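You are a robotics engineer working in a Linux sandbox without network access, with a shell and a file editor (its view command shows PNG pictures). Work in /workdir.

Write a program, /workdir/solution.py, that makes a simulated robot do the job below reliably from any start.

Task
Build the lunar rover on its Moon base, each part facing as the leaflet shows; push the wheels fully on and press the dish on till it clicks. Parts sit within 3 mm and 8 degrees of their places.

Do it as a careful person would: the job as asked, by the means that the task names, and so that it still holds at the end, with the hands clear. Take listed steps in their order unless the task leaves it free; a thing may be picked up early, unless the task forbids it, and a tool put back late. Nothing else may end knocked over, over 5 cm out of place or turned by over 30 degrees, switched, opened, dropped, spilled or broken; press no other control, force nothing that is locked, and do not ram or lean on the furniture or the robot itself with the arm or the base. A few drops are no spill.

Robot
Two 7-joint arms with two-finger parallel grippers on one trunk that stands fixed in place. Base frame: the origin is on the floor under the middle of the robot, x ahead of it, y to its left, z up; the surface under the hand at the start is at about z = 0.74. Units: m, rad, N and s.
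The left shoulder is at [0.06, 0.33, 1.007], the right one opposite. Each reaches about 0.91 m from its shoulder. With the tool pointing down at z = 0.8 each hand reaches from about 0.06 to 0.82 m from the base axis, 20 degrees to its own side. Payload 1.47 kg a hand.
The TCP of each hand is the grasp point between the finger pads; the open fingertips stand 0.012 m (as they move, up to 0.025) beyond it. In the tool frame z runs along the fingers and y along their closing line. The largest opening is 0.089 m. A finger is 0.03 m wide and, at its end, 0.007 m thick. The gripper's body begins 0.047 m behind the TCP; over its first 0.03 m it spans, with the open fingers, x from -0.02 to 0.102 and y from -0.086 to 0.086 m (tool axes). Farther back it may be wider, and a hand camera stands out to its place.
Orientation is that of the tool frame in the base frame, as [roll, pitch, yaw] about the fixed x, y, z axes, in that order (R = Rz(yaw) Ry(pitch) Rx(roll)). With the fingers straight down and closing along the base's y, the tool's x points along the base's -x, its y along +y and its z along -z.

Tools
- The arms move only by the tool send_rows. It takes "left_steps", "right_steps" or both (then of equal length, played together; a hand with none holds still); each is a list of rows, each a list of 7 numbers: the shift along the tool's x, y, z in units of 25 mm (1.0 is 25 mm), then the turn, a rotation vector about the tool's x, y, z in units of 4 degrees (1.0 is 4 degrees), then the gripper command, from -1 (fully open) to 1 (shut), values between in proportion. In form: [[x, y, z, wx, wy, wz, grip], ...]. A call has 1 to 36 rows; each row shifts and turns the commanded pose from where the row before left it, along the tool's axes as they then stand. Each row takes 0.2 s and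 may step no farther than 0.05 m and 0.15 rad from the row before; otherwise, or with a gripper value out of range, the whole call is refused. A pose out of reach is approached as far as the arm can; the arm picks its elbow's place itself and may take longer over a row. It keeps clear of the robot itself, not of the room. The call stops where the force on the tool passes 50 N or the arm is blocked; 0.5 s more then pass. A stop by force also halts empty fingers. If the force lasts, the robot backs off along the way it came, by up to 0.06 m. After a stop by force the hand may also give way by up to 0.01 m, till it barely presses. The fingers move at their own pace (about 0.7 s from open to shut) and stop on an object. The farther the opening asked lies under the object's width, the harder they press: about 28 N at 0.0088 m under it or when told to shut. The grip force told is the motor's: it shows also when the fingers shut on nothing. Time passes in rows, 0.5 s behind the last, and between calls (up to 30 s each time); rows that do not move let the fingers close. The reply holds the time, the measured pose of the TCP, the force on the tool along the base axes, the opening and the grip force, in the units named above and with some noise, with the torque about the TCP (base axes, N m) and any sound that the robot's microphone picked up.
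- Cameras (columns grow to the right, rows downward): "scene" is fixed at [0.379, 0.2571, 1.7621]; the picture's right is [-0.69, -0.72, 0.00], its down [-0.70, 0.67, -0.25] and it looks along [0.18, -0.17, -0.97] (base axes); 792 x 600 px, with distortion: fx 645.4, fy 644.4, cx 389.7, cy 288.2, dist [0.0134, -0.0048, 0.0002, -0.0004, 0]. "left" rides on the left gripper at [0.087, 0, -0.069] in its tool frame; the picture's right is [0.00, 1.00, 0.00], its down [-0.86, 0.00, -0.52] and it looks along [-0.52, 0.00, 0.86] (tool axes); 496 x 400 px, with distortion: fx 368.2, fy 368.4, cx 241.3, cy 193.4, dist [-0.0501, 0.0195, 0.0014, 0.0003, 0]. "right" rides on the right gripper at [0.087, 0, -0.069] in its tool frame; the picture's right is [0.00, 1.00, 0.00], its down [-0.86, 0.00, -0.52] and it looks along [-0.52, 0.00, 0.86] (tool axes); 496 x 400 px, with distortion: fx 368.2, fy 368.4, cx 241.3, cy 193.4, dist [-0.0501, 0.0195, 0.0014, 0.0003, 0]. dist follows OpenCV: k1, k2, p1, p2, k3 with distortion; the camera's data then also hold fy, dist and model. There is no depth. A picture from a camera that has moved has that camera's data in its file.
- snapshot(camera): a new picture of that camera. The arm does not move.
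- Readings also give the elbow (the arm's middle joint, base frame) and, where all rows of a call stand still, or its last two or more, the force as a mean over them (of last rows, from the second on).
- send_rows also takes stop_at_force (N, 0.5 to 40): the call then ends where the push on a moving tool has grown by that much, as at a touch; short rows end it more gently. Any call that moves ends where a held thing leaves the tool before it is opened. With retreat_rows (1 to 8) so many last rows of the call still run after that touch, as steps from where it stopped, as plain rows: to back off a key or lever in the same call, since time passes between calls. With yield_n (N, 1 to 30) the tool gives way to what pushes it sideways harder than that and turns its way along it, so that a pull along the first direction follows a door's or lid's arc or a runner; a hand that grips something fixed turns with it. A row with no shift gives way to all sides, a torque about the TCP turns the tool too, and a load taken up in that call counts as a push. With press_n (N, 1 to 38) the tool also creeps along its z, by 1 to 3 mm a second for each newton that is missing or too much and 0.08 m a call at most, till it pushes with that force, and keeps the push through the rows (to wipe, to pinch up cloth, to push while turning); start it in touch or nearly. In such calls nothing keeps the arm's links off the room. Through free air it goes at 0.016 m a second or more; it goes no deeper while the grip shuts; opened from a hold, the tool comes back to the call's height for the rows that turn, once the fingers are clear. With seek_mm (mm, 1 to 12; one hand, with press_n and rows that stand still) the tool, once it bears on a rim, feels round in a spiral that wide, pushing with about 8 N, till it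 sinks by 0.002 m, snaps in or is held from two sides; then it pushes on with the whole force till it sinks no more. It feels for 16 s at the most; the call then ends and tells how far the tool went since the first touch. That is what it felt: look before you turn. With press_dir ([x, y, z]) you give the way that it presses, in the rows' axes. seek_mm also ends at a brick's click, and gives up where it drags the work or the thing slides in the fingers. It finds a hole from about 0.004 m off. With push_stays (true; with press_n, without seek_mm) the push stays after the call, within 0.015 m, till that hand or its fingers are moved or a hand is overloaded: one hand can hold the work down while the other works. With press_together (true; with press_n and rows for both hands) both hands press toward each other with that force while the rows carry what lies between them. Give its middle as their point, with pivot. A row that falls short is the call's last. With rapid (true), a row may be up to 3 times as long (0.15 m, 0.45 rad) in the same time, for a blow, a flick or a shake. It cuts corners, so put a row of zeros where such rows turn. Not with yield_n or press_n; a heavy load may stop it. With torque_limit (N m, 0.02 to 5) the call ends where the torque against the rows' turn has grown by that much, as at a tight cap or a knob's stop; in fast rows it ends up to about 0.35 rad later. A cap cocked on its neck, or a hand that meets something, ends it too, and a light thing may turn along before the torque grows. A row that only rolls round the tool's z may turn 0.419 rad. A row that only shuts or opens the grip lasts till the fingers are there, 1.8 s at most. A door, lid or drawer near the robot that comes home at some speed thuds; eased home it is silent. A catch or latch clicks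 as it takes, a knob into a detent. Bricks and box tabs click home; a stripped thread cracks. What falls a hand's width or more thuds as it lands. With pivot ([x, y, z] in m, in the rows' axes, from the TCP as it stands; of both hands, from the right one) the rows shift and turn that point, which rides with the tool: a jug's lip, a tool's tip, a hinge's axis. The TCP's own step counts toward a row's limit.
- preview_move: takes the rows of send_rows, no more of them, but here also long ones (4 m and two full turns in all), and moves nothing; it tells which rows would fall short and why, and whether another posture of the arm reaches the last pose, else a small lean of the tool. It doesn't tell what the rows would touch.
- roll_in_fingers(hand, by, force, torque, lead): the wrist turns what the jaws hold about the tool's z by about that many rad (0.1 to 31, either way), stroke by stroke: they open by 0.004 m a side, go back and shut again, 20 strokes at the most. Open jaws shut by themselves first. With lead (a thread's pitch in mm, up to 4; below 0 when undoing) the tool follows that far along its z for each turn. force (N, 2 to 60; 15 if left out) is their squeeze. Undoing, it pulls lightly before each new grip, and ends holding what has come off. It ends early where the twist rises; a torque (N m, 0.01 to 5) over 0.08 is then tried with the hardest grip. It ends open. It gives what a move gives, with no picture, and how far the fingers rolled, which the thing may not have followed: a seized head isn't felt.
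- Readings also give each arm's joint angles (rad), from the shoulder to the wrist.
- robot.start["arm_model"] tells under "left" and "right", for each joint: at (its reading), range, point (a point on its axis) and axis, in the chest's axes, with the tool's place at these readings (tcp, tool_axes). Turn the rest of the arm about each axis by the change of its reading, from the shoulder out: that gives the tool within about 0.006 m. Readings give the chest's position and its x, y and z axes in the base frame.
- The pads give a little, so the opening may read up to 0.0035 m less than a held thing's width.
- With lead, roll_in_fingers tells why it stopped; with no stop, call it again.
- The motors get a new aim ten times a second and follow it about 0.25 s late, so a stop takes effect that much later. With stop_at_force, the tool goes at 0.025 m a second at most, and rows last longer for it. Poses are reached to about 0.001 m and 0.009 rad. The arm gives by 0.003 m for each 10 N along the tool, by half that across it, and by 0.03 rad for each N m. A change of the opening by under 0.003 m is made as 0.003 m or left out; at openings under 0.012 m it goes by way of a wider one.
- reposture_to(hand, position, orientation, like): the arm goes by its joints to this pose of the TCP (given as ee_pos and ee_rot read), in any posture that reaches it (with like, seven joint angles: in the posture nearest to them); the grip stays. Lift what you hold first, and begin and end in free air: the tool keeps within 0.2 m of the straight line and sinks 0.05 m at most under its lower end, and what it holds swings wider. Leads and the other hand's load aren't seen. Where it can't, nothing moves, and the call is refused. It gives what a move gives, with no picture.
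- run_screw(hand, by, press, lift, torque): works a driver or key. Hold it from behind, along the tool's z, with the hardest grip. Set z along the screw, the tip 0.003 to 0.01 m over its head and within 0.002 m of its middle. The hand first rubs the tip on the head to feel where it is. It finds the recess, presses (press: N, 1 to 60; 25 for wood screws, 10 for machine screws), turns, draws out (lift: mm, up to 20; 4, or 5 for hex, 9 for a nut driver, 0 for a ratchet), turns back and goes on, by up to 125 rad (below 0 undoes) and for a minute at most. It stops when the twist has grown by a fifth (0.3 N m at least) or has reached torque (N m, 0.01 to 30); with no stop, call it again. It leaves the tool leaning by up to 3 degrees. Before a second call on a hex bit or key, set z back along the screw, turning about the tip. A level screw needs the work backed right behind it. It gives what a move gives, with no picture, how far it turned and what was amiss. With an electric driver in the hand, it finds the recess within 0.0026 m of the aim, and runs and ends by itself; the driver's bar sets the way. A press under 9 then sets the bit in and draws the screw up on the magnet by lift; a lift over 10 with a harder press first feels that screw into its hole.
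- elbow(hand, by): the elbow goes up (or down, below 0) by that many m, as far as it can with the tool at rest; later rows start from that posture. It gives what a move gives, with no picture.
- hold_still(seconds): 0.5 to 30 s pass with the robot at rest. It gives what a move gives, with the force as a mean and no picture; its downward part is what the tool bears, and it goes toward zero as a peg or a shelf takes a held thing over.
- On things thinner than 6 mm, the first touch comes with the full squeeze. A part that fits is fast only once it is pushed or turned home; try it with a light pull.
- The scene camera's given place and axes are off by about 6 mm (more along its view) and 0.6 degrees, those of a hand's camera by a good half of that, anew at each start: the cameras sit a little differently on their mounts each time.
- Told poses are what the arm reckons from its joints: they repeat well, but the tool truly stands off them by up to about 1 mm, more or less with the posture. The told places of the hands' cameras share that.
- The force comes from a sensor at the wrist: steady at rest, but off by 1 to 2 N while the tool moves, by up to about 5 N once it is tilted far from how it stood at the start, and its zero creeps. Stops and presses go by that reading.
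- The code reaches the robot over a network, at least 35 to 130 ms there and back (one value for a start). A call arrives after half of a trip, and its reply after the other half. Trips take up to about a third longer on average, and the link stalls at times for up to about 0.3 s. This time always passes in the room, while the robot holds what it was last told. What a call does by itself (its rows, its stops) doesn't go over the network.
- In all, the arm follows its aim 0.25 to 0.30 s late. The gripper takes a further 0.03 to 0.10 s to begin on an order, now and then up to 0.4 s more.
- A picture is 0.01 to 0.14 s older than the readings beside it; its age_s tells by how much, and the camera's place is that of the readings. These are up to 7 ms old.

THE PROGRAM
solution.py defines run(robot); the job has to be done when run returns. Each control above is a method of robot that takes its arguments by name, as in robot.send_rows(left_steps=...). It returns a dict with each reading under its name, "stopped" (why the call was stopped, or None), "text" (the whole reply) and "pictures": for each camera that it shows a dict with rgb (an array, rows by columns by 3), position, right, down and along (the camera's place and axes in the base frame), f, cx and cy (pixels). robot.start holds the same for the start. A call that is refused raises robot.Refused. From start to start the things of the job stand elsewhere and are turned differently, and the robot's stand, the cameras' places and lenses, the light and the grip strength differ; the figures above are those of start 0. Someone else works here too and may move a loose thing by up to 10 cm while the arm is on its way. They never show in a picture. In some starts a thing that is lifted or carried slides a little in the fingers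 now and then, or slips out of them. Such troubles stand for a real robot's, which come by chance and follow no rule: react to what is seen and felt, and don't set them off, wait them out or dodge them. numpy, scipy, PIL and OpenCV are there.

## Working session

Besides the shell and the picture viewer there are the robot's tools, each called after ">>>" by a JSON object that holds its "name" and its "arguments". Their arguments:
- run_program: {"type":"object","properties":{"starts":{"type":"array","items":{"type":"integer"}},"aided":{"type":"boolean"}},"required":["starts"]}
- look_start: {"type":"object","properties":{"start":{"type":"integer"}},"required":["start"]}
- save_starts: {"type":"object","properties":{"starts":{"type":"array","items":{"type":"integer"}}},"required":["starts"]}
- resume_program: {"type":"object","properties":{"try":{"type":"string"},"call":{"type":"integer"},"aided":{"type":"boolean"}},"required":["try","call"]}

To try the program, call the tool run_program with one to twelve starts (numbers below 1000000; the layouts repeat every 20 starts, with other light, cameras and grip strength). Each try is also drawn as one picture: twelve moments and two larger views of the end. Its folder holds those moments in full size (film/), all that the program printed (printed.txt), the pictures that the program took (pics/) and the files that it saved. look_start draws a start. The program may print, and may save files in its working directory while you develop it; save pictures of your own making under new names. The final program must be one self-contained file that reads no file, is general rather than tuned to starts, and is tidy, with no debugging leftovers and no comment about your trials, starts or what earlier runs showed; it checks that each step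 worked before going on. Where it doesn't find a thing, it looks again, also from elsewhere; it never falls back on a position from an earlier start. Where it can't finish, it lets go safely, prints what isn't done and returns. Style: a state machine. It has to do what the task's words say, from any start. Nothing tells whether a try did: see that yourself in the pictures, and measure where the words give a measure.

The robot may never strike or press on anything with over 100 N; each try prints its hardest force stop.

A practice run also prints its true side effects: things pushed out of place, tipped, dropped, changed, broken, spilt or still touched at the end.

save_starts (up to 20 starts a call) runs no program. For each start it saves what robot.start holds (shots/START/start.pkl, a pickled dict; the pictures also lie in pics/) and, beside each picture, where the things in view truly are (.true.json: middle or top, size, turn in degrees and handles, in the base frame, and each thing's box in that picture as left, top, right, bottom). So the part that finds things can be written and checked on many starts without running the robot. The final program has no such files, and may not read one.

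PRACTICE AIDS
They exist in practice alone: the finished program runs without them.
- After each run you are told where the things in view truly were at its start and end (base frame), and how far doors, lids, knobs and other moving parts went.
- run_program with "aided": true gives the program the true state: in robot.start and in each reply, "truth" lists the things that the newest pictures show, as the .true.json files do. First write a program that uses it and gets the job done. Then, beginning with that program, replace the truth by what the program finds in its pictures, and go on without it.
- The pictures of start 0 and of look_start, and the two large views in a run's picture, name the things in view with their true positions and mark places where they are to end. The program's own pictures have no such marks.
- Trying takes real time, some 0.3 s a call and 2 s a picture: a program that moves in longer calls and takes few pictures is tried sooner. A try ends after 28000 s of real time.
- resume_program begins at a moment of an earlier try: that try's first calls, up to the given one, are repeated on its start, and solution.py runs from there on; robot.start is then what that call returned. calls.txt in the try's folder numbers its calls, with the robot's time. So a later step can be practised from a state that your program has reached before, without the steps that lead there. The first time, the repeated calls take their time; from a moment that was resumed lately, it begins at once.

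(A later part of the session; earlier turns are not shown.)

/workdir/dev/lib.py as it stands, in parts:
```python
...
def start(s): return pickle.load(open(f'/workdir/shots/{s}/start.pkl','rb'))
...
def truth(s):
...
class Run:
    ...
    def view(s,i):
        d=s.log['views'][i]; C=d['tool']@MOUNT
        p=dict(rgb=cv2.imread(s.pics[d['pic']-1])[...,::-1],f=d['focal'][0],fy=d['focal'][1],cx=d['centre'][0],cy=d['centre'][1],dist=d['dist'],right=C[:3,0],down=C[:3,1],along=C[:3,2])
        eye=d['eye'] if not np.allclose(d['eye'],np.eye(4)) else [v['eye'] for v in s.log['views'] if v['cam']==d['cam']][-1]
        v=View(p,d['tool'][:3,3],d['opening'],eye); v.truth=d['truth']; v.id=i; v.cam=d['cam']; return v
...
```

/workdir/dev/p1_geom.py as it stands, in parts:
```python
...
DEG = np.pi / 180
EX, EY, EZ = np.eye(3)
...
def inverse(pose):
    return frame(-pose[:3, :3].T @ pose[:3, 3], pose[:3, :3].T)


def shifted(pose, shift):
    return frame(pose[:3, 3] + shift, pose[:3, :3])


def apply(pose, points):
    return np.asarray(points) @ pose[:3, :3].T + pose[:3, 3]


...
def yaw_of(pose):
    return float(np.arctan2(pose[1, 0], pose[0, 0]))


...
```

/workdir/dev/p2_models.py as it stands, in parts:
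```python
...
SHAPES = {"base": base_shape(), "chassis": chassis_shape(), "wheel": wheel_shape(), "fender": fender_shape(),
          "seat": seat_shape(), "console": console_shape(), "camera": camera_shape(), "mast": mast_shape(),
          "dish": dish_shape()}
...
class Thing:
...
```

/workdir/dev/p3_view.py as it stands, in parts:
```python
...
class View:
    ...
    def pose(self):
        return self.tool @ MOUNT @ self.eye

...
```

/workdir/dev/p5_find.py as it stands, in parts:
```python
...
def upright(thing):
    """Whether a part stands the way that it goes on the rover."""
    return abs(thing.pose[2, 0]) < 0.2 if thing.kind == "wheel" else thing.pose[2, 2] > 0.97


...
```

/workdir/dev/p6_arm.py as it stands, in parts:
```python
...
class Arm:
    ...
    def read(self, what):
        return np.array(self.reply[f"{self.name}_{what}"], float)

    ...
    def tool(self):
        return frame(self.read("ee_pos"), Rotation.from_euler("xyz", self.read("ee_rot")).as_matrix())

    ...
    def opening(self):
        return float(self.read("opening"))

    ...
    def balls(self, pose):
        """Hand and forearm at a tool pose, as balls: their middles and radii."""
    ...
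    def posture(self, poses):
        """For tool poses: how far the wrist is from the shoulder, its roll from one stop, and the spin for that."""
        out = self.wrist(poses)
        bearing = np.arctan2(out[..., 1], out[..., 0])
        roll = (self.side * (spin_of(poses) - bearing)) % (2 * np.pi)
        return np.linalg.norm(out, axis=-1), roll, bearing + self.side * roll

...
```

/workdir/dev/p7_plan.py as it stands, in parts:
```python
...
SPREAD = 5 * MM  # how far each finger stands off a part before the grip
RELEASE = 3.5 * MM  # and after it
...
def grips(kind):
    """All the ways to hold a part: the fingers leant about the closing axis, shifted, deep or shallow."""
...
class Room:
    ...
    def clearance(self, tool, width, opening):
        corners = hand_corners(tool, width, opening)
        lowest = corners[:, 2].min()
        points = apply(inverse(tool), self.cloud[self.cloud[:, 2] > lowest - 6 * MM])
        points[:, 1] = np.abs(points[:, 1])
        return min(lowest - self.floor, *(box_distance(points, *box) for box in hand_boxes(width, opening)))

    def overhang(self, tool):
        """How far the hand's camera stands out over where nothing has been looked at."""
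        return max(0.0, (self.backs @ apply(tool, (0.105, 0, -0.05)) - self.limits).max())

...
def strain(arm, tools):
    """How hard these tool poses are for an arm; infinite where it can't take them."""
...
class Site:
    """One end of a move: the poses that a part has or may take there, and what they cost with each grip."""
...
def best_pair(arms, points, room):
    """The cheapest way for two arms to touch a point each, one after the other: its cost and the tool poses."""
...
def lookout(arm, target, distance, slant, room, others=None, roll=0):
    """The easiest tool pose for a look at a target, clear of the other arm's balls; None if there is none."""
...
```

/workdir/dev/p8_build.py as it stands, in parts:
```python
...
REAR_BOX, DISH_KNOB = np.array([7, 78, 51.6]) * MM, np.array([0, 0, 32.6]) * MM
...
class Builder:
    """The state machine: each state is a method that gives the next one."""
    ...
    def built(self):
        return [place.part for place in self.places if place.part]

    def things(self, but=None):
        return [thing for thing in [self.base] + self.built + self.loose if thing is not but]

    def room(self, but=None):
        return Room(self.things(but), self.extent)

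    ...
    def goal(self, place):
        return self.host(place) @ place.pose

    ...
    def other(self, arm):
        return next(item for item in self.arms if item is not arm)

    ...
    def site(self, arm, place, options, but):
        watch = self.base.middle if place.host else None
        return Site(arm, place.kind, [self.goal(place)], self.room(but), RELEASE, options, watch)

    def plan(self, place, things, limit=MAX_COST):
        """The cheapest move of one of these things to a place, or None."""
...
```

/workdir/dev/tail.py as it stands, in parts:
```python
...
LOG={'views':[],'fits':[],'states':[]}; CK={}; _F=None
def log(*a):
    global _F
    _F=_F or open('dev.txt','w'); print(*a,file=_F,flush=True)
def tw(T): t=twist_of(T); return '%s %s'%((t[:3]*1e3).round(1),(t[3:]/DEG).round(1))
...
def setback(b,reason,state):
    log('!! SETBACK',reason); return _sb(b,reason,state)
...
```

```bash
cd /workdir/dev; cat p5_find.py; echo ------; cat tail.py; echo -----; cat lib.py; echo ----; cat show.py; echo ----; cat t_plan.py; echo ----; cat t_press.py
```

```text
# ---------------------------------------------------------------- finding the parts

CELL, LAYER = 2.5 * MM, 6 * MM
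GRID = np.stack(np.meshgrid(np.arange(0.22, 0.92, CELL), np.arange(-0.6, 0.7, CELL), 0, indexing="ij"), -1)[:, :, 0]
MARGIN = 62  # cells round the grid, for the largest part to lie on
STANDING = (4, 4, 0.1, 0.1, 0.1, 5)  # slack of a thing that stands on a known floor: mm and degrees
ANY_WAY = (3, 3, 3, 6, 6, 6)  # and of one that may lie askew
SURE = dict.fromkeys(SHAPES, 0.25) | {"mast": 0.15}  # the least score of a part from near by
LIKELY = 0.13  # the least score of something worth a closer look


def likeness(thing, view, others, slack=STANDING, **search):
    """Fits a thing where it lies; gives its pose, how well edges and paints agree, and how much of it shows."""
    pose, support = locate_in(frame(thing.middle), thing, view, slack, others, **search)
    agreement, shown = painted(thing.shape, pose, view, others)
    return pose, support * (0.3 + 0.7 * agreement), shown


def from_above(shape, pose):
    """The edges and faces of a shape near the origin that show from straight above."""
    picture = {"rgb": np.zeros((400, 400, 3)), "f": 1000, "cx": 200, "cy": 200, "right": EY, "down": EX, "along": -EZ}
    view = View(picture, EZ, OPEN, np.eye(4))
    local, nothing = inverse(frame(EZ, view.pose[:3, :3])) @ pose, np.zeros((0, 3, 3))
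    spacing = max(2.0, np.ptp(shape.cloud, axis=0).max() / MM / 28)
    return Trace(shape, local, view, nothing, spacing), Skin(shape, local, view, nothing)


def cells_of(points):
    return np.rint((points[..., :2] - GRID[0, 0, :2]) / CELL).astype(np.int32)


def footprint(things):
    """The cells that these things cover."""
    mask = np.zeros(GRID.shape[:2], np.uint8)
    for thing in things:
        cv2.fillConvexPoly(mask, cv2.convexHull(cells_of(thing.cloud)[:, ::-1]), 1)
    return mask > 0


def upright(thing):
    """Whether a part stands the way that it goes on the rover."""
    return abs(thing.pose[2, 0]) < 0.2 if thing.kind == "wheel" else thing.pose[2, 2] > 0.97


def overlap(thing, other):
    """Whether two things are too near for both to be there."""
    return np.linalg.norm(np.r_[thing.cloud, [thing.middle]][:, :2] - other.middle[:2], axis=1).min() < 6 * MM


class Overview:
    """What several views show together: maps of the table's edges and paints, layer by layer."""

    def __init__(self, views):
        self.views, self.layers = views, {}
        self.stacks = []
        for view in views:
            turn = int(round(np.arctan2(view.pose[0, 0], view.pose[1, 0]) * 8 / np.pi))
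            edges = [blur(item, 1) for item in np.roll(view.edges, turn, 0)]
            self.stacks.append(np.array([*edges, *view.paints, view.wood, np.ones_like(view.free)]) * view.free)

    def layer(self, index):
        """Edges in eight directions, the six paints and the wood, at that many layers over the trays' floor."""
        if index not in self.layers:
            total = 0
            for view, stack in zip(self.views, self.stacks):
                coarse = view.project(GRID[::4, ::4] + (1.5 * CELL, 1.5 * CELL, FLOORS[1] + index * LAYER))
                pixels = cv2.resize(coarse.astype(np.float32), GRID.shape[1::-1])
                total = total + np.array([cv2.remap(item, pixels, None, cv2.INTER_LINEAR) for item in stack])
            self.layers[index] = np.pad(total[:-1] / (total[-1] + 0.3), ((0, 0), (MARGIN, MARGIN), (MARGIN, MARGIN)))
        return self.layers[index]

    def correlate(self, points, channels, weights, corner, size):
        """For each cell of a window, the weighted mean of the maps at these points round it."""
        total = np.zeros(size, np.float32)
        cells = np.rint(points / (CELL, CELL, LAYER)).astype(int) + (*(corner + MARGIN), 0)
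        for (x, y, z), channel, weight in zip(cells, channels, weights / weights.sum()):
            cv2.scaleAdd(self.layer(z)[channel, x:x + size[0], y:y + size[1]], weight, total, total)
        return total

    def candidates(self, model, floor, region, count):
        """Where a thing may lie on a floor the way that the model does, each place with its likeliest turns."""
        rest = shifted(model.pose, -model.middle * (1, 1, 0))
        trace, skin = from_above(model.shape, rest)
        period = 360 // np.sum(symmetries(model.kind)[:, :3, :3] @ rest[2, :3] @ rest[2, :3] > 0.999)
        yaws = np.arange(0, period, 4 if model.kind in ("base", "chassis") else 15) * DEG
        across, few = np.arctan2(trace.normal[:, 1], trace.normal[:, 0]), slice(None, None, len(skin.points) // 40 + 1)
        cells = np.argwhere(region)
        corner, size = window = cells.min(0), np.ptp(cells, axis=0) + 1
        lengthwise, scores = np.cos(2 * across) > 0, []
        for yaw in yaws:
            pose = planar(0, 0, floor - FLOORS[1], yaw) @ rest
            directions = np.rint((across - yaw) * 8 / np.pi).astype(int) % 8
            one, other = (self.correlate(apply(pose, trace.points[half]), directions[half], trace.weight[half], *window)
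                          for half in (lengthwise, ~lengthwise))
            paints = self.correlate(apply(pose, skin.points[few]), 8 + skin.paints[few], skin.weight[few], *window)
            scores.append(np.sqrt(one * other) * (0.15 + 0.85 * paints))
        scores = np.array(scores) * region[corner[0]:corner[0] + size[0], corner[1]:corner[1] + size[1]]
        best, found = scores.max(0), []
        peaks = np.argwhere((best == cv2.dilate(best, np.ones((11, 11), np.uint8))) & (best > 0))
        for peak in peaks[np.argsort(-best[tuple(peaks.T)])[:count]]:
            low = np.maximum(peak - 4, 0)
            near = scores[:, low[0]:peak[0] + 5, low[1]:peak[1] + 5]
            tops = near.max((1, 2))
            for k in np.flatnonzero(tops >= np.max([np.roll(tops, 1), np.roll(tops, -1)], 0).clip(0.8 * tops.max())):
                cell = corner + low + np.unravel_index(np.argmax(near[k]), near[k].shape)
                pose = planar(*GRID[tuple(cell)][:2], floor, yaws[k]) @ rest
                found.append((tops[k], Thing(model.kind, pose, model.shape)))
        return found

    def facing(self, point, radius):
        """The views that show what lies round a point, the best first."""
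        ring = point + np.r_[circle(radius, 0, 2, 8), np.zeros((1, 3))]
        shown = [view.shows(ring[None]).mean() - 0.1 * np.linalg.norm(view.project(point) / view.size - 0.5)
                 for view in self.views]
        return [self.views[k] for k in np.argsort(shown)[::-1] if shown[k] > 0.45]

    def weigh(self, thing, others):
        """Fits a thing in every view that shows it, sets it to their mean and gives its score."""
        size = np.ptp(thing.shape.cloud, axis=0).max()
        fits = [likeness(thing, view, others, reach=4) for view in self.facing(thing.middle, size / 3)]
        if not fits:
            return 0.0
        poses, scores, shown = map(np.array, zip(*fits))
        weights = shown * (scores + 0.1)
        middle = frame(thing.middle)
        twists = [twist_of(inverse(middle) @ pose @ inverse(thing.pose) @ middle) for pose in poses]
        thing.pose = middle @ nudge(np.average(twists, 0, weights + 1e-9)) @ inverse(middle) @ thing.pose
        return weights @ scores / (weights.sum() + 0.05)

    @cached_property
    def wood(self):
        """The cells of the table's bare top."""
        return blur(self.layer(-1)[-1, MARGIN:-MARGIN, MARGIN:-MARGIN], 2) > 0.05

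    @cached_property
    def table(self):
        """The cells of the table and of what lies on it, short of what stands at its back."""
        cells = np.uint8(cv2.morphologyEx(np.uint8(self.wood), cv2.MORPH_OPEN, np.ones((3, 3), np.uint8)))
        return (np.cumsum(cells[::-1], 0)[::-1] > 3) & (np.cumsum(cells.mean(1) > 0.3) > 3)[:, None]

    def spots(self):
        """Roomy places on the bare table, those that both arms reach best first."""
        room = cv2.distanceTransform(np.pad(np.uint8(self.wood), 1), cv2.DIST_L2, 5)[1:-1, 1:-1] * CELL
        spots = GRID[::4, ::4][room[::4, ::4] > 0.036] + EZ * TABLE
        return spots[np.argsort(np.hypot(spots[:, 0], np.abs(spots[:, 1]) + 0.33))]

    def on_table(self, thing):
        """Whether a thing stands on the table's own top rather than in a tray."""
        foot = thing.cloud[thing.cloud[:, 2] < thing.cloud[:, 2].min() + 5 * MM]
        ring = circle(np.linalg.norm(foot - foot.mean(0), axis=1).max() + 6 * MM, 0, 2, 24) + foot.mean(0)
        shown = [view.shows(ring[None])[0] * ~hidden(apply(inverse(view.pose), ring), view.blockers([thing]))
                 for view in self.views]
        wood = [lookup(view.wood, view.project(ring[None]))[0] for view in self.views]
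        return np.sum(np.multiply(shown, wood)) > 0.15 * np.sum(shown)

    def trust(self, thing, doubts):
        """How likely it is beforehand that a thing lies there like that."""
        cell = tuple(np.clip(cells_of(thing.middle), 0, np.array(GRID.shape[:2]) - 1))
        failures = sum(doubt.kind == thing.kind and overlap(thing, doubt) for doubt in doubts)
        return (1.0 if upright(thing) else 0.7) * (1.0 if self.table[cell] else 0.6) * 0.8 ** failures

    def search(self, models, floors, count, known, doubts):
        """Up to that many things that lie like one of the models, each on one of the floors (height and cells)."""
        trials = [trial for model in models for floor, region in floors if region.any()
                  for trial in self.candidates(model, floor, region, count + 5)]
        trials.sort(key=lambda trial: -trial[0] * self.trust(trial[1], doubts) ** 2)
        places = []
        while trials and len(places) < count + 3:
            first = trials[0][1]
            rivals = sorted((trial for trial in trials if overlap(first, trial[1])), key=lambda trial: -trial[0])
            trials = [trial for trial in trials[1:] if trial not in rivals]
            weighed = [(np.sqrt(score * self.weigh(thing, known)), thing)
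                       for score, thing in rivals[:5] if score > 0.7 * rivals[0][0]]
            places.append(max(weighed, key=lambda trial: trial[0] * (1.0 if upright(trial[1]) else 0.95)))
        found = []
        for score, thing in sorted(places, key=lambda trial: -trial[0] * self.trust(trial[1], doubts)):
            if score > LIKELY and len(found) < count and not any(overlap(thing, other) for other in found):
                found.append(thing)
        return found

    def loose_parts(self, wanted, standing, doubts):
        """Finds so many parts of each kind; they may have fallen on the base or the chassis that stand there."""
        found = []
        for kind in ("chassis", "wheel", "fender", "seat", "dish", "camera", "console", "mast"):
            if not wanted[kind]:
                continue
            free, floors = ~footprint(standing[2:] + found), []
            for carrier, top in reversed(list(zip(standing, (15 * MM, 33.7 * MM)))):
                floors.append((carrier.pose[2, 3] + top, free & footprint([carrier])))
                free &= ~footprint([carrier])
            models = [Thing(kind, rest) for rest in rests(kind)]
            for thing in self.search(models, floors + [(FLOORS[1], free)], wanted[kind], standing + found, doubts):
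                if thing.cloud[:, 2].min() < FLOORS[1] + 3 * MM:
                    floor = FLOORS[not self.on_table(thing)]
                    thing.pose = shifted(thing.pose, EZ * (floor - thing.cloud[:, 2].min()))
                found.append(thing)
        return found


def nearest_like(kind, pose, other):
    """Of the poses in which a part looks the same, the one turned least from another."""
    return min(pose @ symmetries(kind), key=lambda like: gap_between(like, other)[1])


def half_turn(thing):
    about = frame(thing.middle)
    return Thing(thing.kind, about @ planar(0, 0, 0, np.pi) @ inverse(about) @ thing.pose)


def closer_look(thing, view, others):
    """The pose and score of a part from near by; it may also lie the other way round, or leaning."""
    search = {"reach": 30, "turns": (-6, -3, 0, 3, 6)}
    pose, score, _ = likeness(thing, view, others, **search)
    for option, slack, margin in ((half_turn(thing), STANDING, 1.15), (Thing(thing.kind, pose), ANY_WAY, 1.3)):
        other, better, _ = likeness(option, view, others, slack, **search)
        if better > margin * score:
            pose, score = other, better
    return nearest_like(thing.kind, pose, thing.pose), score


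def seen_in_place(thing, views, others):
    """Fits a part near its place to the views: its pose, its support, and how much of it shows at best."""
    starts = [thing.pose] + [locate(thing.shape, thing.pose, view, ANY_WAY, others)[0] for view in views]
    fits = [refine(thing.shape, start, views, (2, 2, 2, 3, 3, 3), others) for start in starts]
    if thing.kind == "console":
        fits.append(refine(thing.shape, half_turn(thing).pose, views, (2, 2, 2, 3, 3, 3), others))
    pose, support = max(fits, key=lambda fit: fit[1] * (1.1 if fit is fits[0] else 1.0))
    return pose, support, max(painted(thing.shape, thing.pose, view, others)[1] for view in views)
------
# ---- dev: logging and checkpoints
import pickle,time,os,sys
np.set_printoptions(suppress=True,linewidth=220)
LOG={'views':[],'fits':[],'states':[]}; CK={}; _F=None
def log(*a):
    global _F
    _F=_F or open('dev.txt','w'); print(*a,file=_F,flush=True)
def tw(T): t=twist_of(T); return '%s %s'%((t[:3]*1e3).round(1),(t[3:]/DEG).round(1))
class Spy:
    def __init__(s,r): s.r=r; s.start=r.start; s.Refused=r.Refused; s.n=0; s.pic=0; s.last=r.start
    def __getattr__(s,k):
        f=getattr(s.r,k)
        def g(**a):
            s.n+=1; r=f(**a); s.last=r
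            if k=='snapshot': s.pic+=1
            if k=='hold_still' and r.get('heard'): log('   heard',r['heard'])
            if k=='send_rows':
                h='left' if 'left_steps' in a else 'right'; o={x:y for x,y in a.items() if 'steps' not in x}
                extra={x:y for x,y in r.items() if not x.startswith(('left','right','chest')) and x not in('text','clock','pictures','truth') and not x.startswith('stop')}
                if r['stopped'] or extra or VERBOSE or 'press_n' in o or sys._getframe(3).f_code.co_name in('insert','touch'): log('   #%d t%.0f'%(s.n,r['clock']),h[0],len(a[h+'_steps']),{x:y for x,y in o.items() if x!='press_dir'} or '',r[h+'_ee_pos'],'F',r[h+'_wrist_force'],'o',r[h+'_opening'],(r['stopped'] or '').replace('the force on the tool changed by as much as was asked','force').split(';')[0][:120],extra or '')
            return r
        return g
VERBOSE=False
_look=Arm.look
def look(s):
    v=_look(s); v.truth=s.robot.last.get('truth') or []; v.id=len(LOG['views'])
    if isinstance(v.truth,dict): v.truth=v.truth.get('things',[])
    LOG['views'].append(dict(cam=s.name,pic=s.robot.pic,tool=v.tool,opening=v.opening,eye=s.eye,truth=v.truth,focal=v.focal,centre=v.centre,dist=v.dist,clock=s.reply['clock'],joints=s.read('joint angles')))
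    return v
Arm.look=look
_locate=locate
def locate(shape,pose,view,slack,others=(),**k):
    p,q=_locate(shape,pose,view,slack,others,**k)
    who=sys._getframe(1).f_code.co_name
    if who=='locate_in': who=sys._getframe(2).f_code.co_name
    if who not in QUIET:
        log('   v%d %s sup %.2f moved'%(view.id,who,q),tw(inverse(pose)@p))
        LOG['fits'].append(dict(view=view.id,who=who,shape={k:v for k,v in shape.__dict__.items() if k!='cloud'},pose=p,prior=pose,support=q,others=[(t.kind,t.pose) for t in others]))
    return p,q
QUIET=()
_send=Arm.send
def send(s,poses,**o):
    ok=_send(s,poses,**o)
    if not ok and not s.reply['stopped'] and not o: log('   SHORT',s.name,tw(inverse(poses[-1])@s.tool),s.read('joint angles'),s.reply['text'][-300:])
    return ok
Arm.send=send
def dump(b):
    rs=[(a,a.robot,a.reply) for a in b.arms.values()]
    for a,_,r in rs: a.robot=None; a.reply={k:v for k,v in r.items() if k!='pictures'}
    def enc(o,memo):
        if id(o) in memo: return ('ref',id(o))
        if type(o).__name__ in('Builder','Arm','Thing','Place','Move','Grip'):
            memo[id(o)]=1; return ('obj',id(o),type(o).__name__,{k:enc(v,memo) for k,v in o.__dict__.items()})
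        if isinstance(o,list): return ('list',[enc(v,memo) for v in o])
        if isinstance(o,dict): return ('dict',{k:enc(v,memo) for k,v in o.items()})
        return ('val',o)
    d=pickle.dumps(enc(b,{}))
    for a,r,p in rs: a.robot=r; a.reply=p
    return d
def load(d,robot):
    memo={}
    def dec(e):
        if e[0]=='ref': return memo[e[1]]
        if e[0]=='obj':
            o=memo[e[1]]=object.__new__(globals()[e[2]]); o.__dict__.update({k:dec(v) for k,v in e[3].items()}); return o
        if e[0]=='list': return [dec(v) for v in e[1]]
        if e[0]=='dict': return {k:dec(v) for k,v in e[1].items()}
        return e[1]
    old=dec(pickle.loads(d)); b=Builder(robot); b.__dict__.update(old.__dict__)
    for a in b.arms.values(): a.robot=robot
    return b
RESUME=None; STOP=None; HOOK=None
def run(robot):
    spy=Spy(robot); t0=time.time()
    if RESUME:
        name,d=pickle.load(open('/workdir/runs/%s/ck.pkl'%RESUME[0],'rb'))[RESUME[1]]
        b=load(d,spy); state=getattr(b,name); spy.n=RESUME[1]
    else: b=Builder(spy); state=b.survey
    try:
        if HOOK: state=HOOK(b,state)
        while state:
            n=state.__name__; CK[spy.n]=(n,dump(b))
            if STOP and STOP(b,n): break
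            m=b.move; extra=''
            if n=='approach': extra='%s %s cost %.1f w%.0f lean %.0f/%.0f roll %.0f/%.0f'%(m.arm.name,(m.thing.pose[:3,3]*1e3).round(),m.cost,m.grip.width*1e3,*[np.linalg.norm(swing_of(p@m.grip.pose))/DEG for p in(m.start,m.end)],*[m.arm.posture(p@m.grip.pose)[1]/DEG for p in(m.start,m.end)])
            if n=='release' and b.place: extra='off '+tw(inverse(b.tool_for(0)@b.held)@m.arm.tool@b.held)
            log('#%d t%.0f r%.0f'%(spy.n,spy.last.get('clock',0) or 0,time.time()-t0),n.upper(),b.place.kind if b.place else '',extra)
            state=state()
    finally:
        pickle.dump(LOG,open('log.pkl','wb')); pickle.dump(CK,open('ck.pkl','wb'))
        print('real %.0f s, calls %d, pics %d'%(time.time()-t0,spy.n,spy.pic))

_sb=Builder.setback
def setback(b,reason,state):
    log('!! SETBACK',reason); return _sb(b,reason,state)
Builder.setback=setback
_judge=Builder.judge
def judge(b,place,pose,support):
    e=b.error(place,pose); _judge(b,place,pose,support); log('   judge',place.kind,'short %.1f aside %.1f turn %.1f sup %.2f'%(e[0]*1e3,e[1]*1e3,e[2]/DEG,support),place.done)
Builder.judge=judge
-----
import pickle,json,glob,sys,os,time
_here=os.path.dirname(os.path.abspath(__file__))
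for _f in sorted(glob.glob(_here+'/p[0-9]_*.py')): exec(compile(open(_f).read(),_f,'exec'))
np.set_printoptions(suppress=True,linewidth=200)
def start(s): return pickle.load(open(f'/workdir/shots/{s}/start.pkl','rb'))
def from_truth(o):
    k=[k for k in ('base','chassis','wheel','fender','seat','console','camera','mast','dish') if k in o['name']]
    if not k: return None
    k=k[0]; c=o['centre']; z=o['foot_top_z'][0]
    if k=='wheel': return Thing(k,planar(c[0],c[1],z+.0267,o['yaw']*DEG))
    off={'chassis':(0,7.5,0),'fender':(-12.8,0,0),'camera':(0,3.6,0)}.get(k,(0,0,0))
    return Thing(k,planar(c[0],c[1],z,o.get('yaw',0)*DEG)@frame(np.array(off)*MM))
def truth(s):
    seen={}
    for f in glob.glob(f'/workdir/shots/{s}/pics/*.true.json'):
        for o in json.load(open(f))['things']: seen[(o['name'],tuple(o['centre']))]=o
    out=[t for t in map(from_truth,seen.values()) if t]
    f=[t for t in out if t.kind=='fender']; fy=np.median([yaw_of(t.pose) for t in f])
    for t in out:
        if t.kind=='wheel': t.pose=planar(*t.pose[:3,3],fy)
    return out
def draw(view,things,scale=2,crop=None,gamma=1):
    im=cv2.resize((255*(np.clip(view.rgb,0,255)/255)**gamma).astype(np.uint8),None,fx=scale,fy=scale,interpolation=cv2.INTER_CUBIC)
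    inv=inverse(view.pose)
    for t in things:
        tr=Trace(t.shape,inv@t.pose,view,view.blockers([q for q in things if q is not t]),6/scale)
        for u in (tr.pixels+.5)*scale-.5: cv2.circle(im,(int(u[0]*16),int(u[1]*16)),12,(255,0,255),-1,cv2.LINE_AA,4)
    return np.ascontiguousarray(im[::-1,::-1])
def mont(ims,cols,name='/workdir/pics/m.png'):
    h=max(i.shape[0] for i in ims); w=max(i.shape[1] for i in ims)
    ims=[np.pad(i,((0,h-i.shape[0]),(0,w-i.shape[1]),(0,0))) for i in ims]; ims+=[np.zeros_like(ims[0])]*(-len(ims)%cols)
    cv2.imwrite(name,np.vstack([np.hstack(ims[i:i+cols]) for i in range(0,len(ims),cols)])[...,::-1])
class Run:
    def __init__(s,name):
        s.dir=sorted(glob.glob(f'/workdir/runs/{name}*'))[0]; s.log=pickle.load(open(s.dir+'/log.pkl','rb'))
        s.pics=[f for f in sorted(glob.glob(s.dir+'/pics/*.png'),key=lambda f:int(os.path.basename(f).split('_')[0])) if not os.path.basename(f).startswith('000')]
        s.pics=s.pics[len(s.pics)-max(v['pic'] for v in s.log['views']):]
    def view(s,i):
        d=s.log['views'][i]; C=d['tool']@MOUNT
        p=dict(rgb=cv2.imread(s.pics[d['pic']-1])[...,::-1],f=d['focal'][0],fy=d['focal'][1],cx=d['centre'][0],cy=d['centre'][1],dist=d['dist'],right=C[:3,0],down=C[:3,1],along=C[:3,2])
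        eye=d['eye'] if not np.allclose(d['eye'],np.eye(4)) else [v['eye'] for v in s.log['views'] if v['cam']==d['cam']][-1]
        v=View(p,d['tool'][:3,3],d['opening'],eye); v.truth=d['truth']; v.id=i; v.cam=d['cam']; return v
    def fits(s,i):
        out=[]
        for f in s.log['fits']:
            if f['view']==i:
                sh=Shape(); sh.__dict__.update(f['shape']); out.append(type('F',(),dict(f,shape=sh,others=[Thing(*o) for o in f['others']]))())
        return out
def survey(name):
    r=Run(name); n=8 if int(name[:3])>=15 else 4; V=[r.view(i) for i in range(n)]
    for vs in (V[:n//2],V[n//2:]):
        eye=calibrate(vs)
        if eye is None: print('NO CALIBRATION',name); continue
        for v in vs: v.eye=eye
    T=[]
    for v in V:
        for o in v.truth:
            t=from_truth(o)
            if t and not any(q.kind==t.kind and np.linalg.norm(q.middle-t.middle)<.012 for q in T): T.append(t)
    if not T: T=truth(int(r.dir.split('start')[1])%20)
    fy=np.median([yaw_of(t.pose) for t in T if t.kind=='fender'])
    for t in T:
        if t.kind=='wheel': t.pose=planar(*t.pose[:3,3],fy)
    return V,T
----
from lib import *
r=Run(sys.argv[1]); ids=eval(sys.argv[2]); cols=int(sys.argv[3]); sc=float(sys.argv[4]); ims=[]
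for i in ids:
    v=r.view(i); im=draw(v,r.fits(i) if len(sys.argv)<6 else [],sc,gamma=.8)
    cv2.putText(im,'v%d '%i+' '.join('%.2f'%f.support for f in r.fits(i)),(5,im.shape[0]-8),0,.6,(255,255,0),2); ims.append(im)
mont(ims,cols)
----
from lib import *
class R: pass
for k in HOLDS: t=time.time(); print(k,len(grips(k)),round(time.time()-t,2))
for s in map(int,sys.argv[1:]):
    r=R(); r.start=start(s); arms=[Arm(r,'left'),Arm(r,'right')]
    things=truth(s); extent=np.concatenate([t.cloud for t in things]); host={'base':[t for t in things if t.kind=='base'][0]}
    loose=[t for t in things if t.kind!='base']; out=[]; t0=time.time()
    for pl in leaflet():
        goal=host[pl.host].pose@pl.pose; best=None
        for th in [t for t in loose if t.kind==pl.kind]:
            room=Room([t for t in things if t is not th],extent)
            for a in arms:
                opts=grips(th.kind)
                m=best_move(a,th,Site(a,th.kind,[th.pose],room,SPREAD,opts),Site(a,th.kind,[goal],room,RELEASE,opts,host['base'].pose[:3,3]),best.cost if best else np.inf)
                best=m or best
        c=[t for t in loose if t.kind==pl.kind]
        if not c: continue
        if best:
            th=best.thing; tl=best.end@best.grip.pose
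            out.append('%s:%s%.1f/w%d/l%d'%(pl.kind[:3],best.arm.name[0],best.cost,best.grip.width*1e3,np.linalg.norm(swing_of(tl))/DEG+.5))
        else: th=c[0]; out.append(pl.kind[:3]+':NONE')
        th.pose=goal; loose.remove(th); host[th.kind]=th
    print(s,' '.join(out),round(time.time()-t0,1))
----
from lib import *
class R: pass
for s in range(20):
    r=R(); r.start=start(s); T=truth(s); b=Builder(r)
    base=[t for t in T if t.kind=='base']
    if not base: print(s,'no base'); continue
    b.base=base[0]; b.extent=np.concatenate([t.cloud for t in T])
    for p in b.places: p.part=Thing(p.kind,b.goal(p))
    pts=[apply(b.built[0].pose,np.array([0,77,51.6])*MM),apply(b.built[-1].pose,EZ*32.6*MM)]
    t0=time.time(); A=list(b.arms.values())
    res=[(best_pair(a,pts,b.room()),a) for a in (A,A[::-1])]
    (c,tools),a=min(res,key=lambda x:x[0][0])
    print(s,(b.base.pose[:2,3]*1e3).round(),'yaw %.0f'%(yaw_of(b.base.pose)/DEG),'costs',[round(x[0][0],1) for x in res],'holder',a[0].name,'lean',[round(np.linalg.norm(swing_of(t))/DEG) for t in tools],'sep %.0f'%(separation(a[0].balls(tools[0]),a[1].balls(tools[1]))*1e3),'%.1fs'%(time.time()-t0))
```

```bash
cd /workdir/dev; python3 - <<'P'
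s=open('tail.py').read()
s=s.replace("for a in b.arms.values()]","for a in b.arms]").replace("for a in b.arms.values(): a.robot=robot","for a in b.arms: a.robot=robot")
s=s.replace("QUIET=()","QUIET=('likeness','seen_in_place','<listcomp>')")
s=s.replace("if k!='cloud'}","if k not in('cloud','specks')}")
s=s.replace("        if isinstance(o,list): return","        if isinstance(o,Shape):\n            for k,v in SHAPES.items():\n                if v is o: return ('shape',k)\n        if isinstance(o,list): return")
s=s.replace("        if e[0]=='ref': return memo[e[1]]","        if e[0]=='ref': return memo[e[1]]\n        if e[0]=='shape': return SHAPES[e[1]]")
s=s.replace("""            state=state()
    finally:""","""            try: state=state()
            except robot.Refused as refusal:
                again=b.survey if b.held is None else b.put_aside
                state=None if state==b.finish else b.setback(f"refused: {refusal}",again)
            if n=='survey': log('   base',tw(b.base.pose),' '.join('%s(%.0f,%.0f,%.0f)%s'%(t.kind[:4],*t.middle*1e3,'' if upright(t) else '!') for t in b.loose))
    finally:""")
s=s.replace("if n=='release' and b.place:","if n=='release':")
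s+='''
_cl=closer_look
def closer_look(thing,view,others):
    p,q=_cl(thing,view,others); log('   v%d closer %s score %.2f moved'%(view.id,thing.kind,q),tw(inverse(thing.pose)@p))
    LOG['fits'].append(dict(view=view.id,who='closer',shape={k:v for k,v in thing.shape.__dict__.items() if k not in('cloud','specks')},pose=p,prior=thing.pose,support=q,others=[(t.kind,t.pose) for t in others]))
    return p,q
_sip=seen_in_place
def seen_in_place(thing,views,others):
    p,q,sh=_sip(thing,views,others); log('   v%s inplace %s sup %.2f shown %.2f moved'%([v.id for v in views],thing.kind,q,sh),tw(inverse(thing.pose)@p))
    for v in views: LOG['fits'].append(dict(view=v.id,who='inplace',shape={k:v for k,v in thing.shape.__dict__.items() if k not in('cloud','specks')},pose=p,prior=thing.pose,support=q,others=[(t.kind,t.pose) for t in others]))
    return p,q,sh
_push=push
def push(arms,shifts,rows=1):
    c=_push(arms,shifts,rows); log('   push',[(a.force-a.zero).round(1).tolist() for a in arms],[round(a.tool[2,3]*1e3,1) for a in arms],arms[0].reply.get('heard') or '',arms[0].reply['stopped'] or ''); return c
'''
open('tail.py','w').write(s)
P
cat > t_plan2.py <<'P'
from lib import *
class R: pass
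for s in map(int,sys.argv[1:]):
    r=R(); r.start=start(s); T=truth(s); b=Builder(r); t0=time.time()
    base=[t for t in T if t.kind=='base']
    if not base: print(s,'no base'); continue
    b.base=base[0]; b.extent=np.concatenate([t.cloud for t in T]); b.loose=[t for t in T if t.kind!='base']; out=[]
    while True:
        pl=next((p for p in b.places if not p.done),None)
        if not pl: break
        alike=[p for p in b.places if p.kind==pl.kind and not p.done]; things=[t for t in b.loose if t.kind==pl.kind]
        if not things: pl.part=Thing(pl.kind,b.goal(pl)); pl.done=True; out.append(pl.kind[:3]+':--'); continue
        m,pl=max([(b.plan(p,things),p) for p in alike],key=lambda x:x[0].cost if x[0] else -1)
        if m:
            th=m.thing; out.append('%s:%s%.0f'%(pl.kind[:3],m.arm.name[0],m.cost))
            if pl.kind=='chassis':
                w=b.other(m.arm); tool=shifted(m.end,EZ*.0185)@m.grip.pose
                lk=lookout(w,b.base.middle,.40,45,b.room(),m.arm.balls(tool)); out.append('watch:%s'%(None if lk is None else '%.0f'%strain(w,lk[None])[0]))
        else: th=things[0]; out.append(pl.kind[:3]+':NONE')
        th.pose=b.goal(pl); b.loose.remove(th); pl.part=th; pl.done=True
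    pts=[apply(b.built[0].pose,REAR_BOX),apply(b.built[-1].pose,DISH_KNOB)]
    res=[(best_pair(a,pts,b.room()),a) for a in (b.arms,b.arms[::-1])]
    (c,tools),a=min(res,key=lambda x:x[0][0])
    lk=[lookout(x,b.base.middle+EZ*.04,.3,42,b.room(),roll=70*DEG) for x in b.arms]
    print(s,(b.base.pose[:2,3]*1e3).round(),'%.0f'%(yaw_of(b.base.pose)/DEG),' '.join(out),'| press %.0f'%c,a[0].name[0],'| insp',[l is not None for l in lk],'%.0fs'%(time.time()-t0),flush=True)
P
export OMP_NUM_THREADS=1 OPENBLAS_NUM_THREADS=1; (python3 t_plan2.py 0 1 2 3 4 5 6 7 8 9 > /tmp/a.txt 2>&1 &) ; python3 t_plan2.py 10 11 12 13 14 15 16 17 18 19 > /tmp/b.txt 2>&1; sleep 8; cat /tmp/a.txt /tmp/b.txt
```

```text
0 [555. 104.] -176 cha:l1 watch:2 whe:l4 whe:l3 whe:r4 whe:r3 fen:l6 fen:r6 fen:r6 fen:r6 sea:l1 sea:l1 con:l1 cam:l4 mas:r11 dis:r12 | press 0 r | insp [True, True] 10s
1 [587.  32.] -105 cha:l1 watch:2 whe:l3 whe:l4 whe:r3 whe:r3 fen:r12 fen:r6 fen:r6 fen:r6 sea:l1 sea:l1 con:l1 cam:l3 mas:r3 dis:r4 | press 1 r | insp [True, True] 10s
2 [503.  70.] 13 cha:l1 watch:2 whe:l3 whe:l3 whe:l4 whe:r3 fen:l6 fen:r6 fen:r6 fen:r6 sea:l1 sea:l1 con:l1 cam:l3 mas:r3 dis:r4 | press 0 l | insp [True, True] 11s
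3 [481. 180.] -96 cha:l1 watch:2 whe:l3 whe:l3 whe:l3 whe:l3 fen:l8 fen:r6 fen:l6 fen:l6 sea:l1 sea:l1 con:l4 cam:l3 mas:r3 dis:l4 | press 1 r | insp [True, True] 9s
4 [595.  64.] -102 cha:l1 watch:2 whe:r3 whe:l4 whe:l5 whe:r3 fen:l12 fen:r7 fen:r7 fen:r6 sea:l1 sea:l1 con:l1 cam:l3 mas:r3 dis:r4 | press 3 r | insp [True, True] 9s
5 [670. 124.] 79 cha:l3 watch:2 whe:l5 whe:l6 whe:l6 whe:r3 fen:l14 fen:r7 fen:NONE fen:NONE sea:l1 sea:l1 con:l1 cam:NONE mas:NONE dis:r21 | press 7 l | insp [True, True] 8s
6 [482. -15.] 105 cha:l1 watch:2 whe:l3 whe:r3 whe:r3 whe:r3 fen:r7 fen:r8 fen:r6 fen:r6 sea:l1 sea:l1 con:l1 cam:l3 mas:r3 dis:r4 | press 2 r | insp [True, True] 16s
7 [630.  64.] 62 cha:NONE whe:l5 whe:r4 whe:l5 whe:r3 fen:l10 fen:r8 fen:r6 fen:NONE sea:l1 sea:l1 con:l1 cam:l16 mas:r10 dis:r11 | press 3 l | insp [True, True] 9s
8 [553.  75.] 113 cha:l1 watch:2 whe:l3 whe:l4 whe:r3 whe:r3 fen:l10 fen:r10 fen:r7 fen:r6 sea:l1 sea:l1 con:l1 cam:l3 mas:r11 dis:r12 | press 2 r | insp [True, True] 9s
9 [637.  10.] -152 cha:l1 watch:2 whe:l7 whe:l5 whe:r3 whe:r3 fen:l20 fen:r7 fen:r6 fen:NONE sea:l4 sea:l2 con:l1 cam:l3 mas:r7 dis:r9 | press 0 r | insp [True, True] 10s
10 [441.   4.] -81 cha:l1 watch:2 whe:l3 whe:l3 whe:l4 whe:r5 fen:l6 fen:r6 fen:r6 fen:r6 sea:l1 sea:l1 con:r1 cam:l3 mas:r3 dis:r4 | press 3 r | insp [True, True] 9s
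11 [393.  96.] -114 cha:l1 watch:2 whe:l4 whe:l3 whe:l3 whe:l3 fen:r6 fen:l6 fen:r6 fen:r6 sea:l1 sea:l1 con:r2 cam:l6 mas:r3 dis:r4 | press 2 r | insp [True, True] 9s
12 [505.  21.] 57 cha:NONE whe:l3 whe:l4 whe:r4 whe:r3 fen:r6 fen:r7 fen:r6 fen:r6 sea:l1 sea:l1 con:l1 cam:l7 mas:r3 dis:r4 | press 0 l | insp [True, True] 11s
13 [520.  39.] -81 cha:l1 watch:2 whe:l3 whe:l3 whe:r3 whe:r3 fen:l6 fen:r6 fen:r6 fen:r6 sea:l1 sea:l1 con:l1 cam:l3 mas:r3 dis:r4 | press 3 r | insp [True, True] 10s
14 [527. -45.] 107 cha:l1 watch:2 whe:r3 whe:r3 whe:r3 whe:r3 fen:r8 fen:r8 fen:r6 fen:r6 sea:l1 sea:l1 con:l1 cam:l4 mas:r3 dis:r4 | press 3 r | insp [True, True] 18s
15 [525.  37.] -104 cha:l2 watch:2 whe:l3 whe:l3 whe:l4 whe:r3 fen:r6 fen:r6 fen:r6 fen:r6 sea:l1 sea:l1 con:l1 cam:l4 mas:r3 dis:r4 | press 1 r | insp [True, True] 10s
16 [537. -41.] -86 cha:l1 watch:2 whe:l3 whe:r3 whe:r3 whe:r3 fen:r7 fen:r7 fen:r6 fen:r6 sea:l1 sea:l1 con:l1 cam:l3 mas:r3 dis:r4 | press 4 r | insp [True, True] 12s
17 [635.   9.] -64 cha:l1 watch:2 whe:r5 whe:l5 whe:r3 whe:r3 fen:r14 fen:r13 fen:r7 fen:r6 sea:l3 sea:l1 con:l1 cam:l3 mas:r3 dis:r4 | press 3 l | insp [True, True] 13s
18 [530.  25.] -78 cha:l1 watch:2 whe:l3 whe:l3 whe:l3 whe:r3 fen:l6 fen:r6 fen:r6 fen:r6 sea:l1 sea:l1 con:l1 cam:l3 mas:r3 dis:r4 | press 4 l | insp [True, True] 8s
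19 [413.  61.] -110 cha:l1 watch:2 whe:l3 whe:l3 whe:l3 whe:l4 fen:l6 fen:r6 fen:r6 fen:r6 sea:l1 sea:-- con:-- cam:l4 mas:r3 dis:r4 | press 0 r | insp [True, True] 8s
```

```bash
cd /workdir/dev; cat > t_c.py <<'P'
from lib import *
class R: pass
for s in (7,12):
    r=R(); r.start=start(s); T=truth(s); b=Builder(r)
    print(s,[(t.kind,(t.pose[:3,3]*1e3).round().tolist(),round(yaw_of(t.pose)/DEG)) for t in T if t.kind in('base','chassis')])
    b.base=[t for t in T if t.kind=='base'][0]; b.extent=np.concatenate([t.cloud for t in T]); b.loose=[t for t in T if t.kind!='base']
    th=[t for t in T if t.kind=='chassis'][0]; opts=grips('chassis'); print(len(opts))
    for arm in b.arms:
        tg=b.site(arm,b.places[0],opts,None); so=Site(arm,'chassis',[th.pose],b.room(th),SPREAD,opts)
        tot=tg.bounds+so.bounds+np.array([g.cost for g in opts])
        for i in np.argsort(tot)[:6]:
            g=opts[i]; print(arm.name,i,'%.1f %.1f %.1f'%(g.cost,so.bounds[i],tg.bounds[i]),'roll',(arm.posture(so.tools[i,0])[1]/DEG).round(),(arm.posture(tg.tools[i,0])[1]/DEG).round(),'clear',round(so.room.clearance(so.tools[i,0],g.width,g.opening(SPREAD))*1e3,1),round(tg.room.clearance(tg.tools[i,0],g.width,g.opening(RELEASE))*1e3,1),'over',so.room.overhang(so.tools[i,0]),tg.room.overhang(tg.tools[i,0]))
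P
python3 t_c.py
```

```text
7 [('base', [630.0, 64.0, 740.0], 62), ('chassis', [598.0, 379.0, 744.0], -86)]
1440
left 0 3.0 inf inf roll 359.0 177.0 clear -278.8 -267.3 over 0.0 0.0
left 1 3.7 inf inf roll 359.0 177.0 clear -278.8 -267.3 over 0.0 0.0
left 2 3.7 inf inf roll 359.0 177.0 clear -278.8 -267.3 over 0.0 0.0
left 3 4.7 inf inf roll 359.0 177.0 clear -278.8 -267.3 over 0.0 0.0
left 4 4.7 inf inf roll 359.0 177.0 clear -278.8 -267.3 over 0.0 0.0
left 5 0.8 inf inf roll 359.0 177.0 clear -275.8 -264.3 over 0.0 0.0
right 0 3.0 inf inf roll 49.0 242.0 clear -278.8 -267.3 over 0.0 0.0
right 1 3.7 inf inf roll 49.0 243.0 clear -278.8 -267.3 over 0.0 0.0
right 2 3.7 inf inf roll 49.0 242.0 clear -278.8 -267.3 over 0.0 0.0
right 3 4.7 inf inf roll 49.0 243.0 clear -278.8 -267.3 over 0.0 0.0
right 4 4.7 inf inf roll 50.0 241.0 clear -278.8 -267.3 over 0.0 0.0
right 5 0.8 inf inf roll 49.0 242.0 clear -275.8 -264.3 over 0.0 0.0
12 [('base', [505.0, 21.0, 740.0], 57), ('chassis', [544.0, 319.0, 744.0], -90)]
1440
left 0 3.0 inf inf roll 1.0 182.0 clear -278.8 -267.3 over 0.0 0.0
left 1 3.7 inf inf roll 1.0 182.0 clear -278.8 -267.3 over 0.0 0.0
left 2 3.7 inf inf roll 1.0 182.0 clear -278.8 -267.3 over 0.0 0.0
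left 3 4.7 inf inf roll 1.0 182.0 clear -278.8 -267.3 over 0.0 0.0
left 4 4.7 inf inf roll 1.0 182.0 clear -278.8 -267.3 over 0.0 0.0
left 5 0.8 inf inf roll 1.0 182.0 clear -275.8 -264.3 over 0.0 0.0
right 0 3.0 inf inf roll 54.0 251.0 clear -278.8 -267.3 over 0.0 0.0
right 1 3.7 inf inf roll 53.0 251.0 clear -278.8 -267.3 over 0.0 0.0
right 2 3.7 inf inf roll 54.0 250.0 clear -278.8 -267.3 over 0.0 0.0
right 3 4.7 inf inf roll 53.0 252.0 clear -278.8 -267.3 over 0.0 0.0
right 4 4.7 inf inf roll 54.0 250.0 clear -278.8 -267.3 over 0.0 0.0
right 5 0.8 inf inf roll 54.0 251.0 clear -275.8 -264.3 over 0.0 0.0
```

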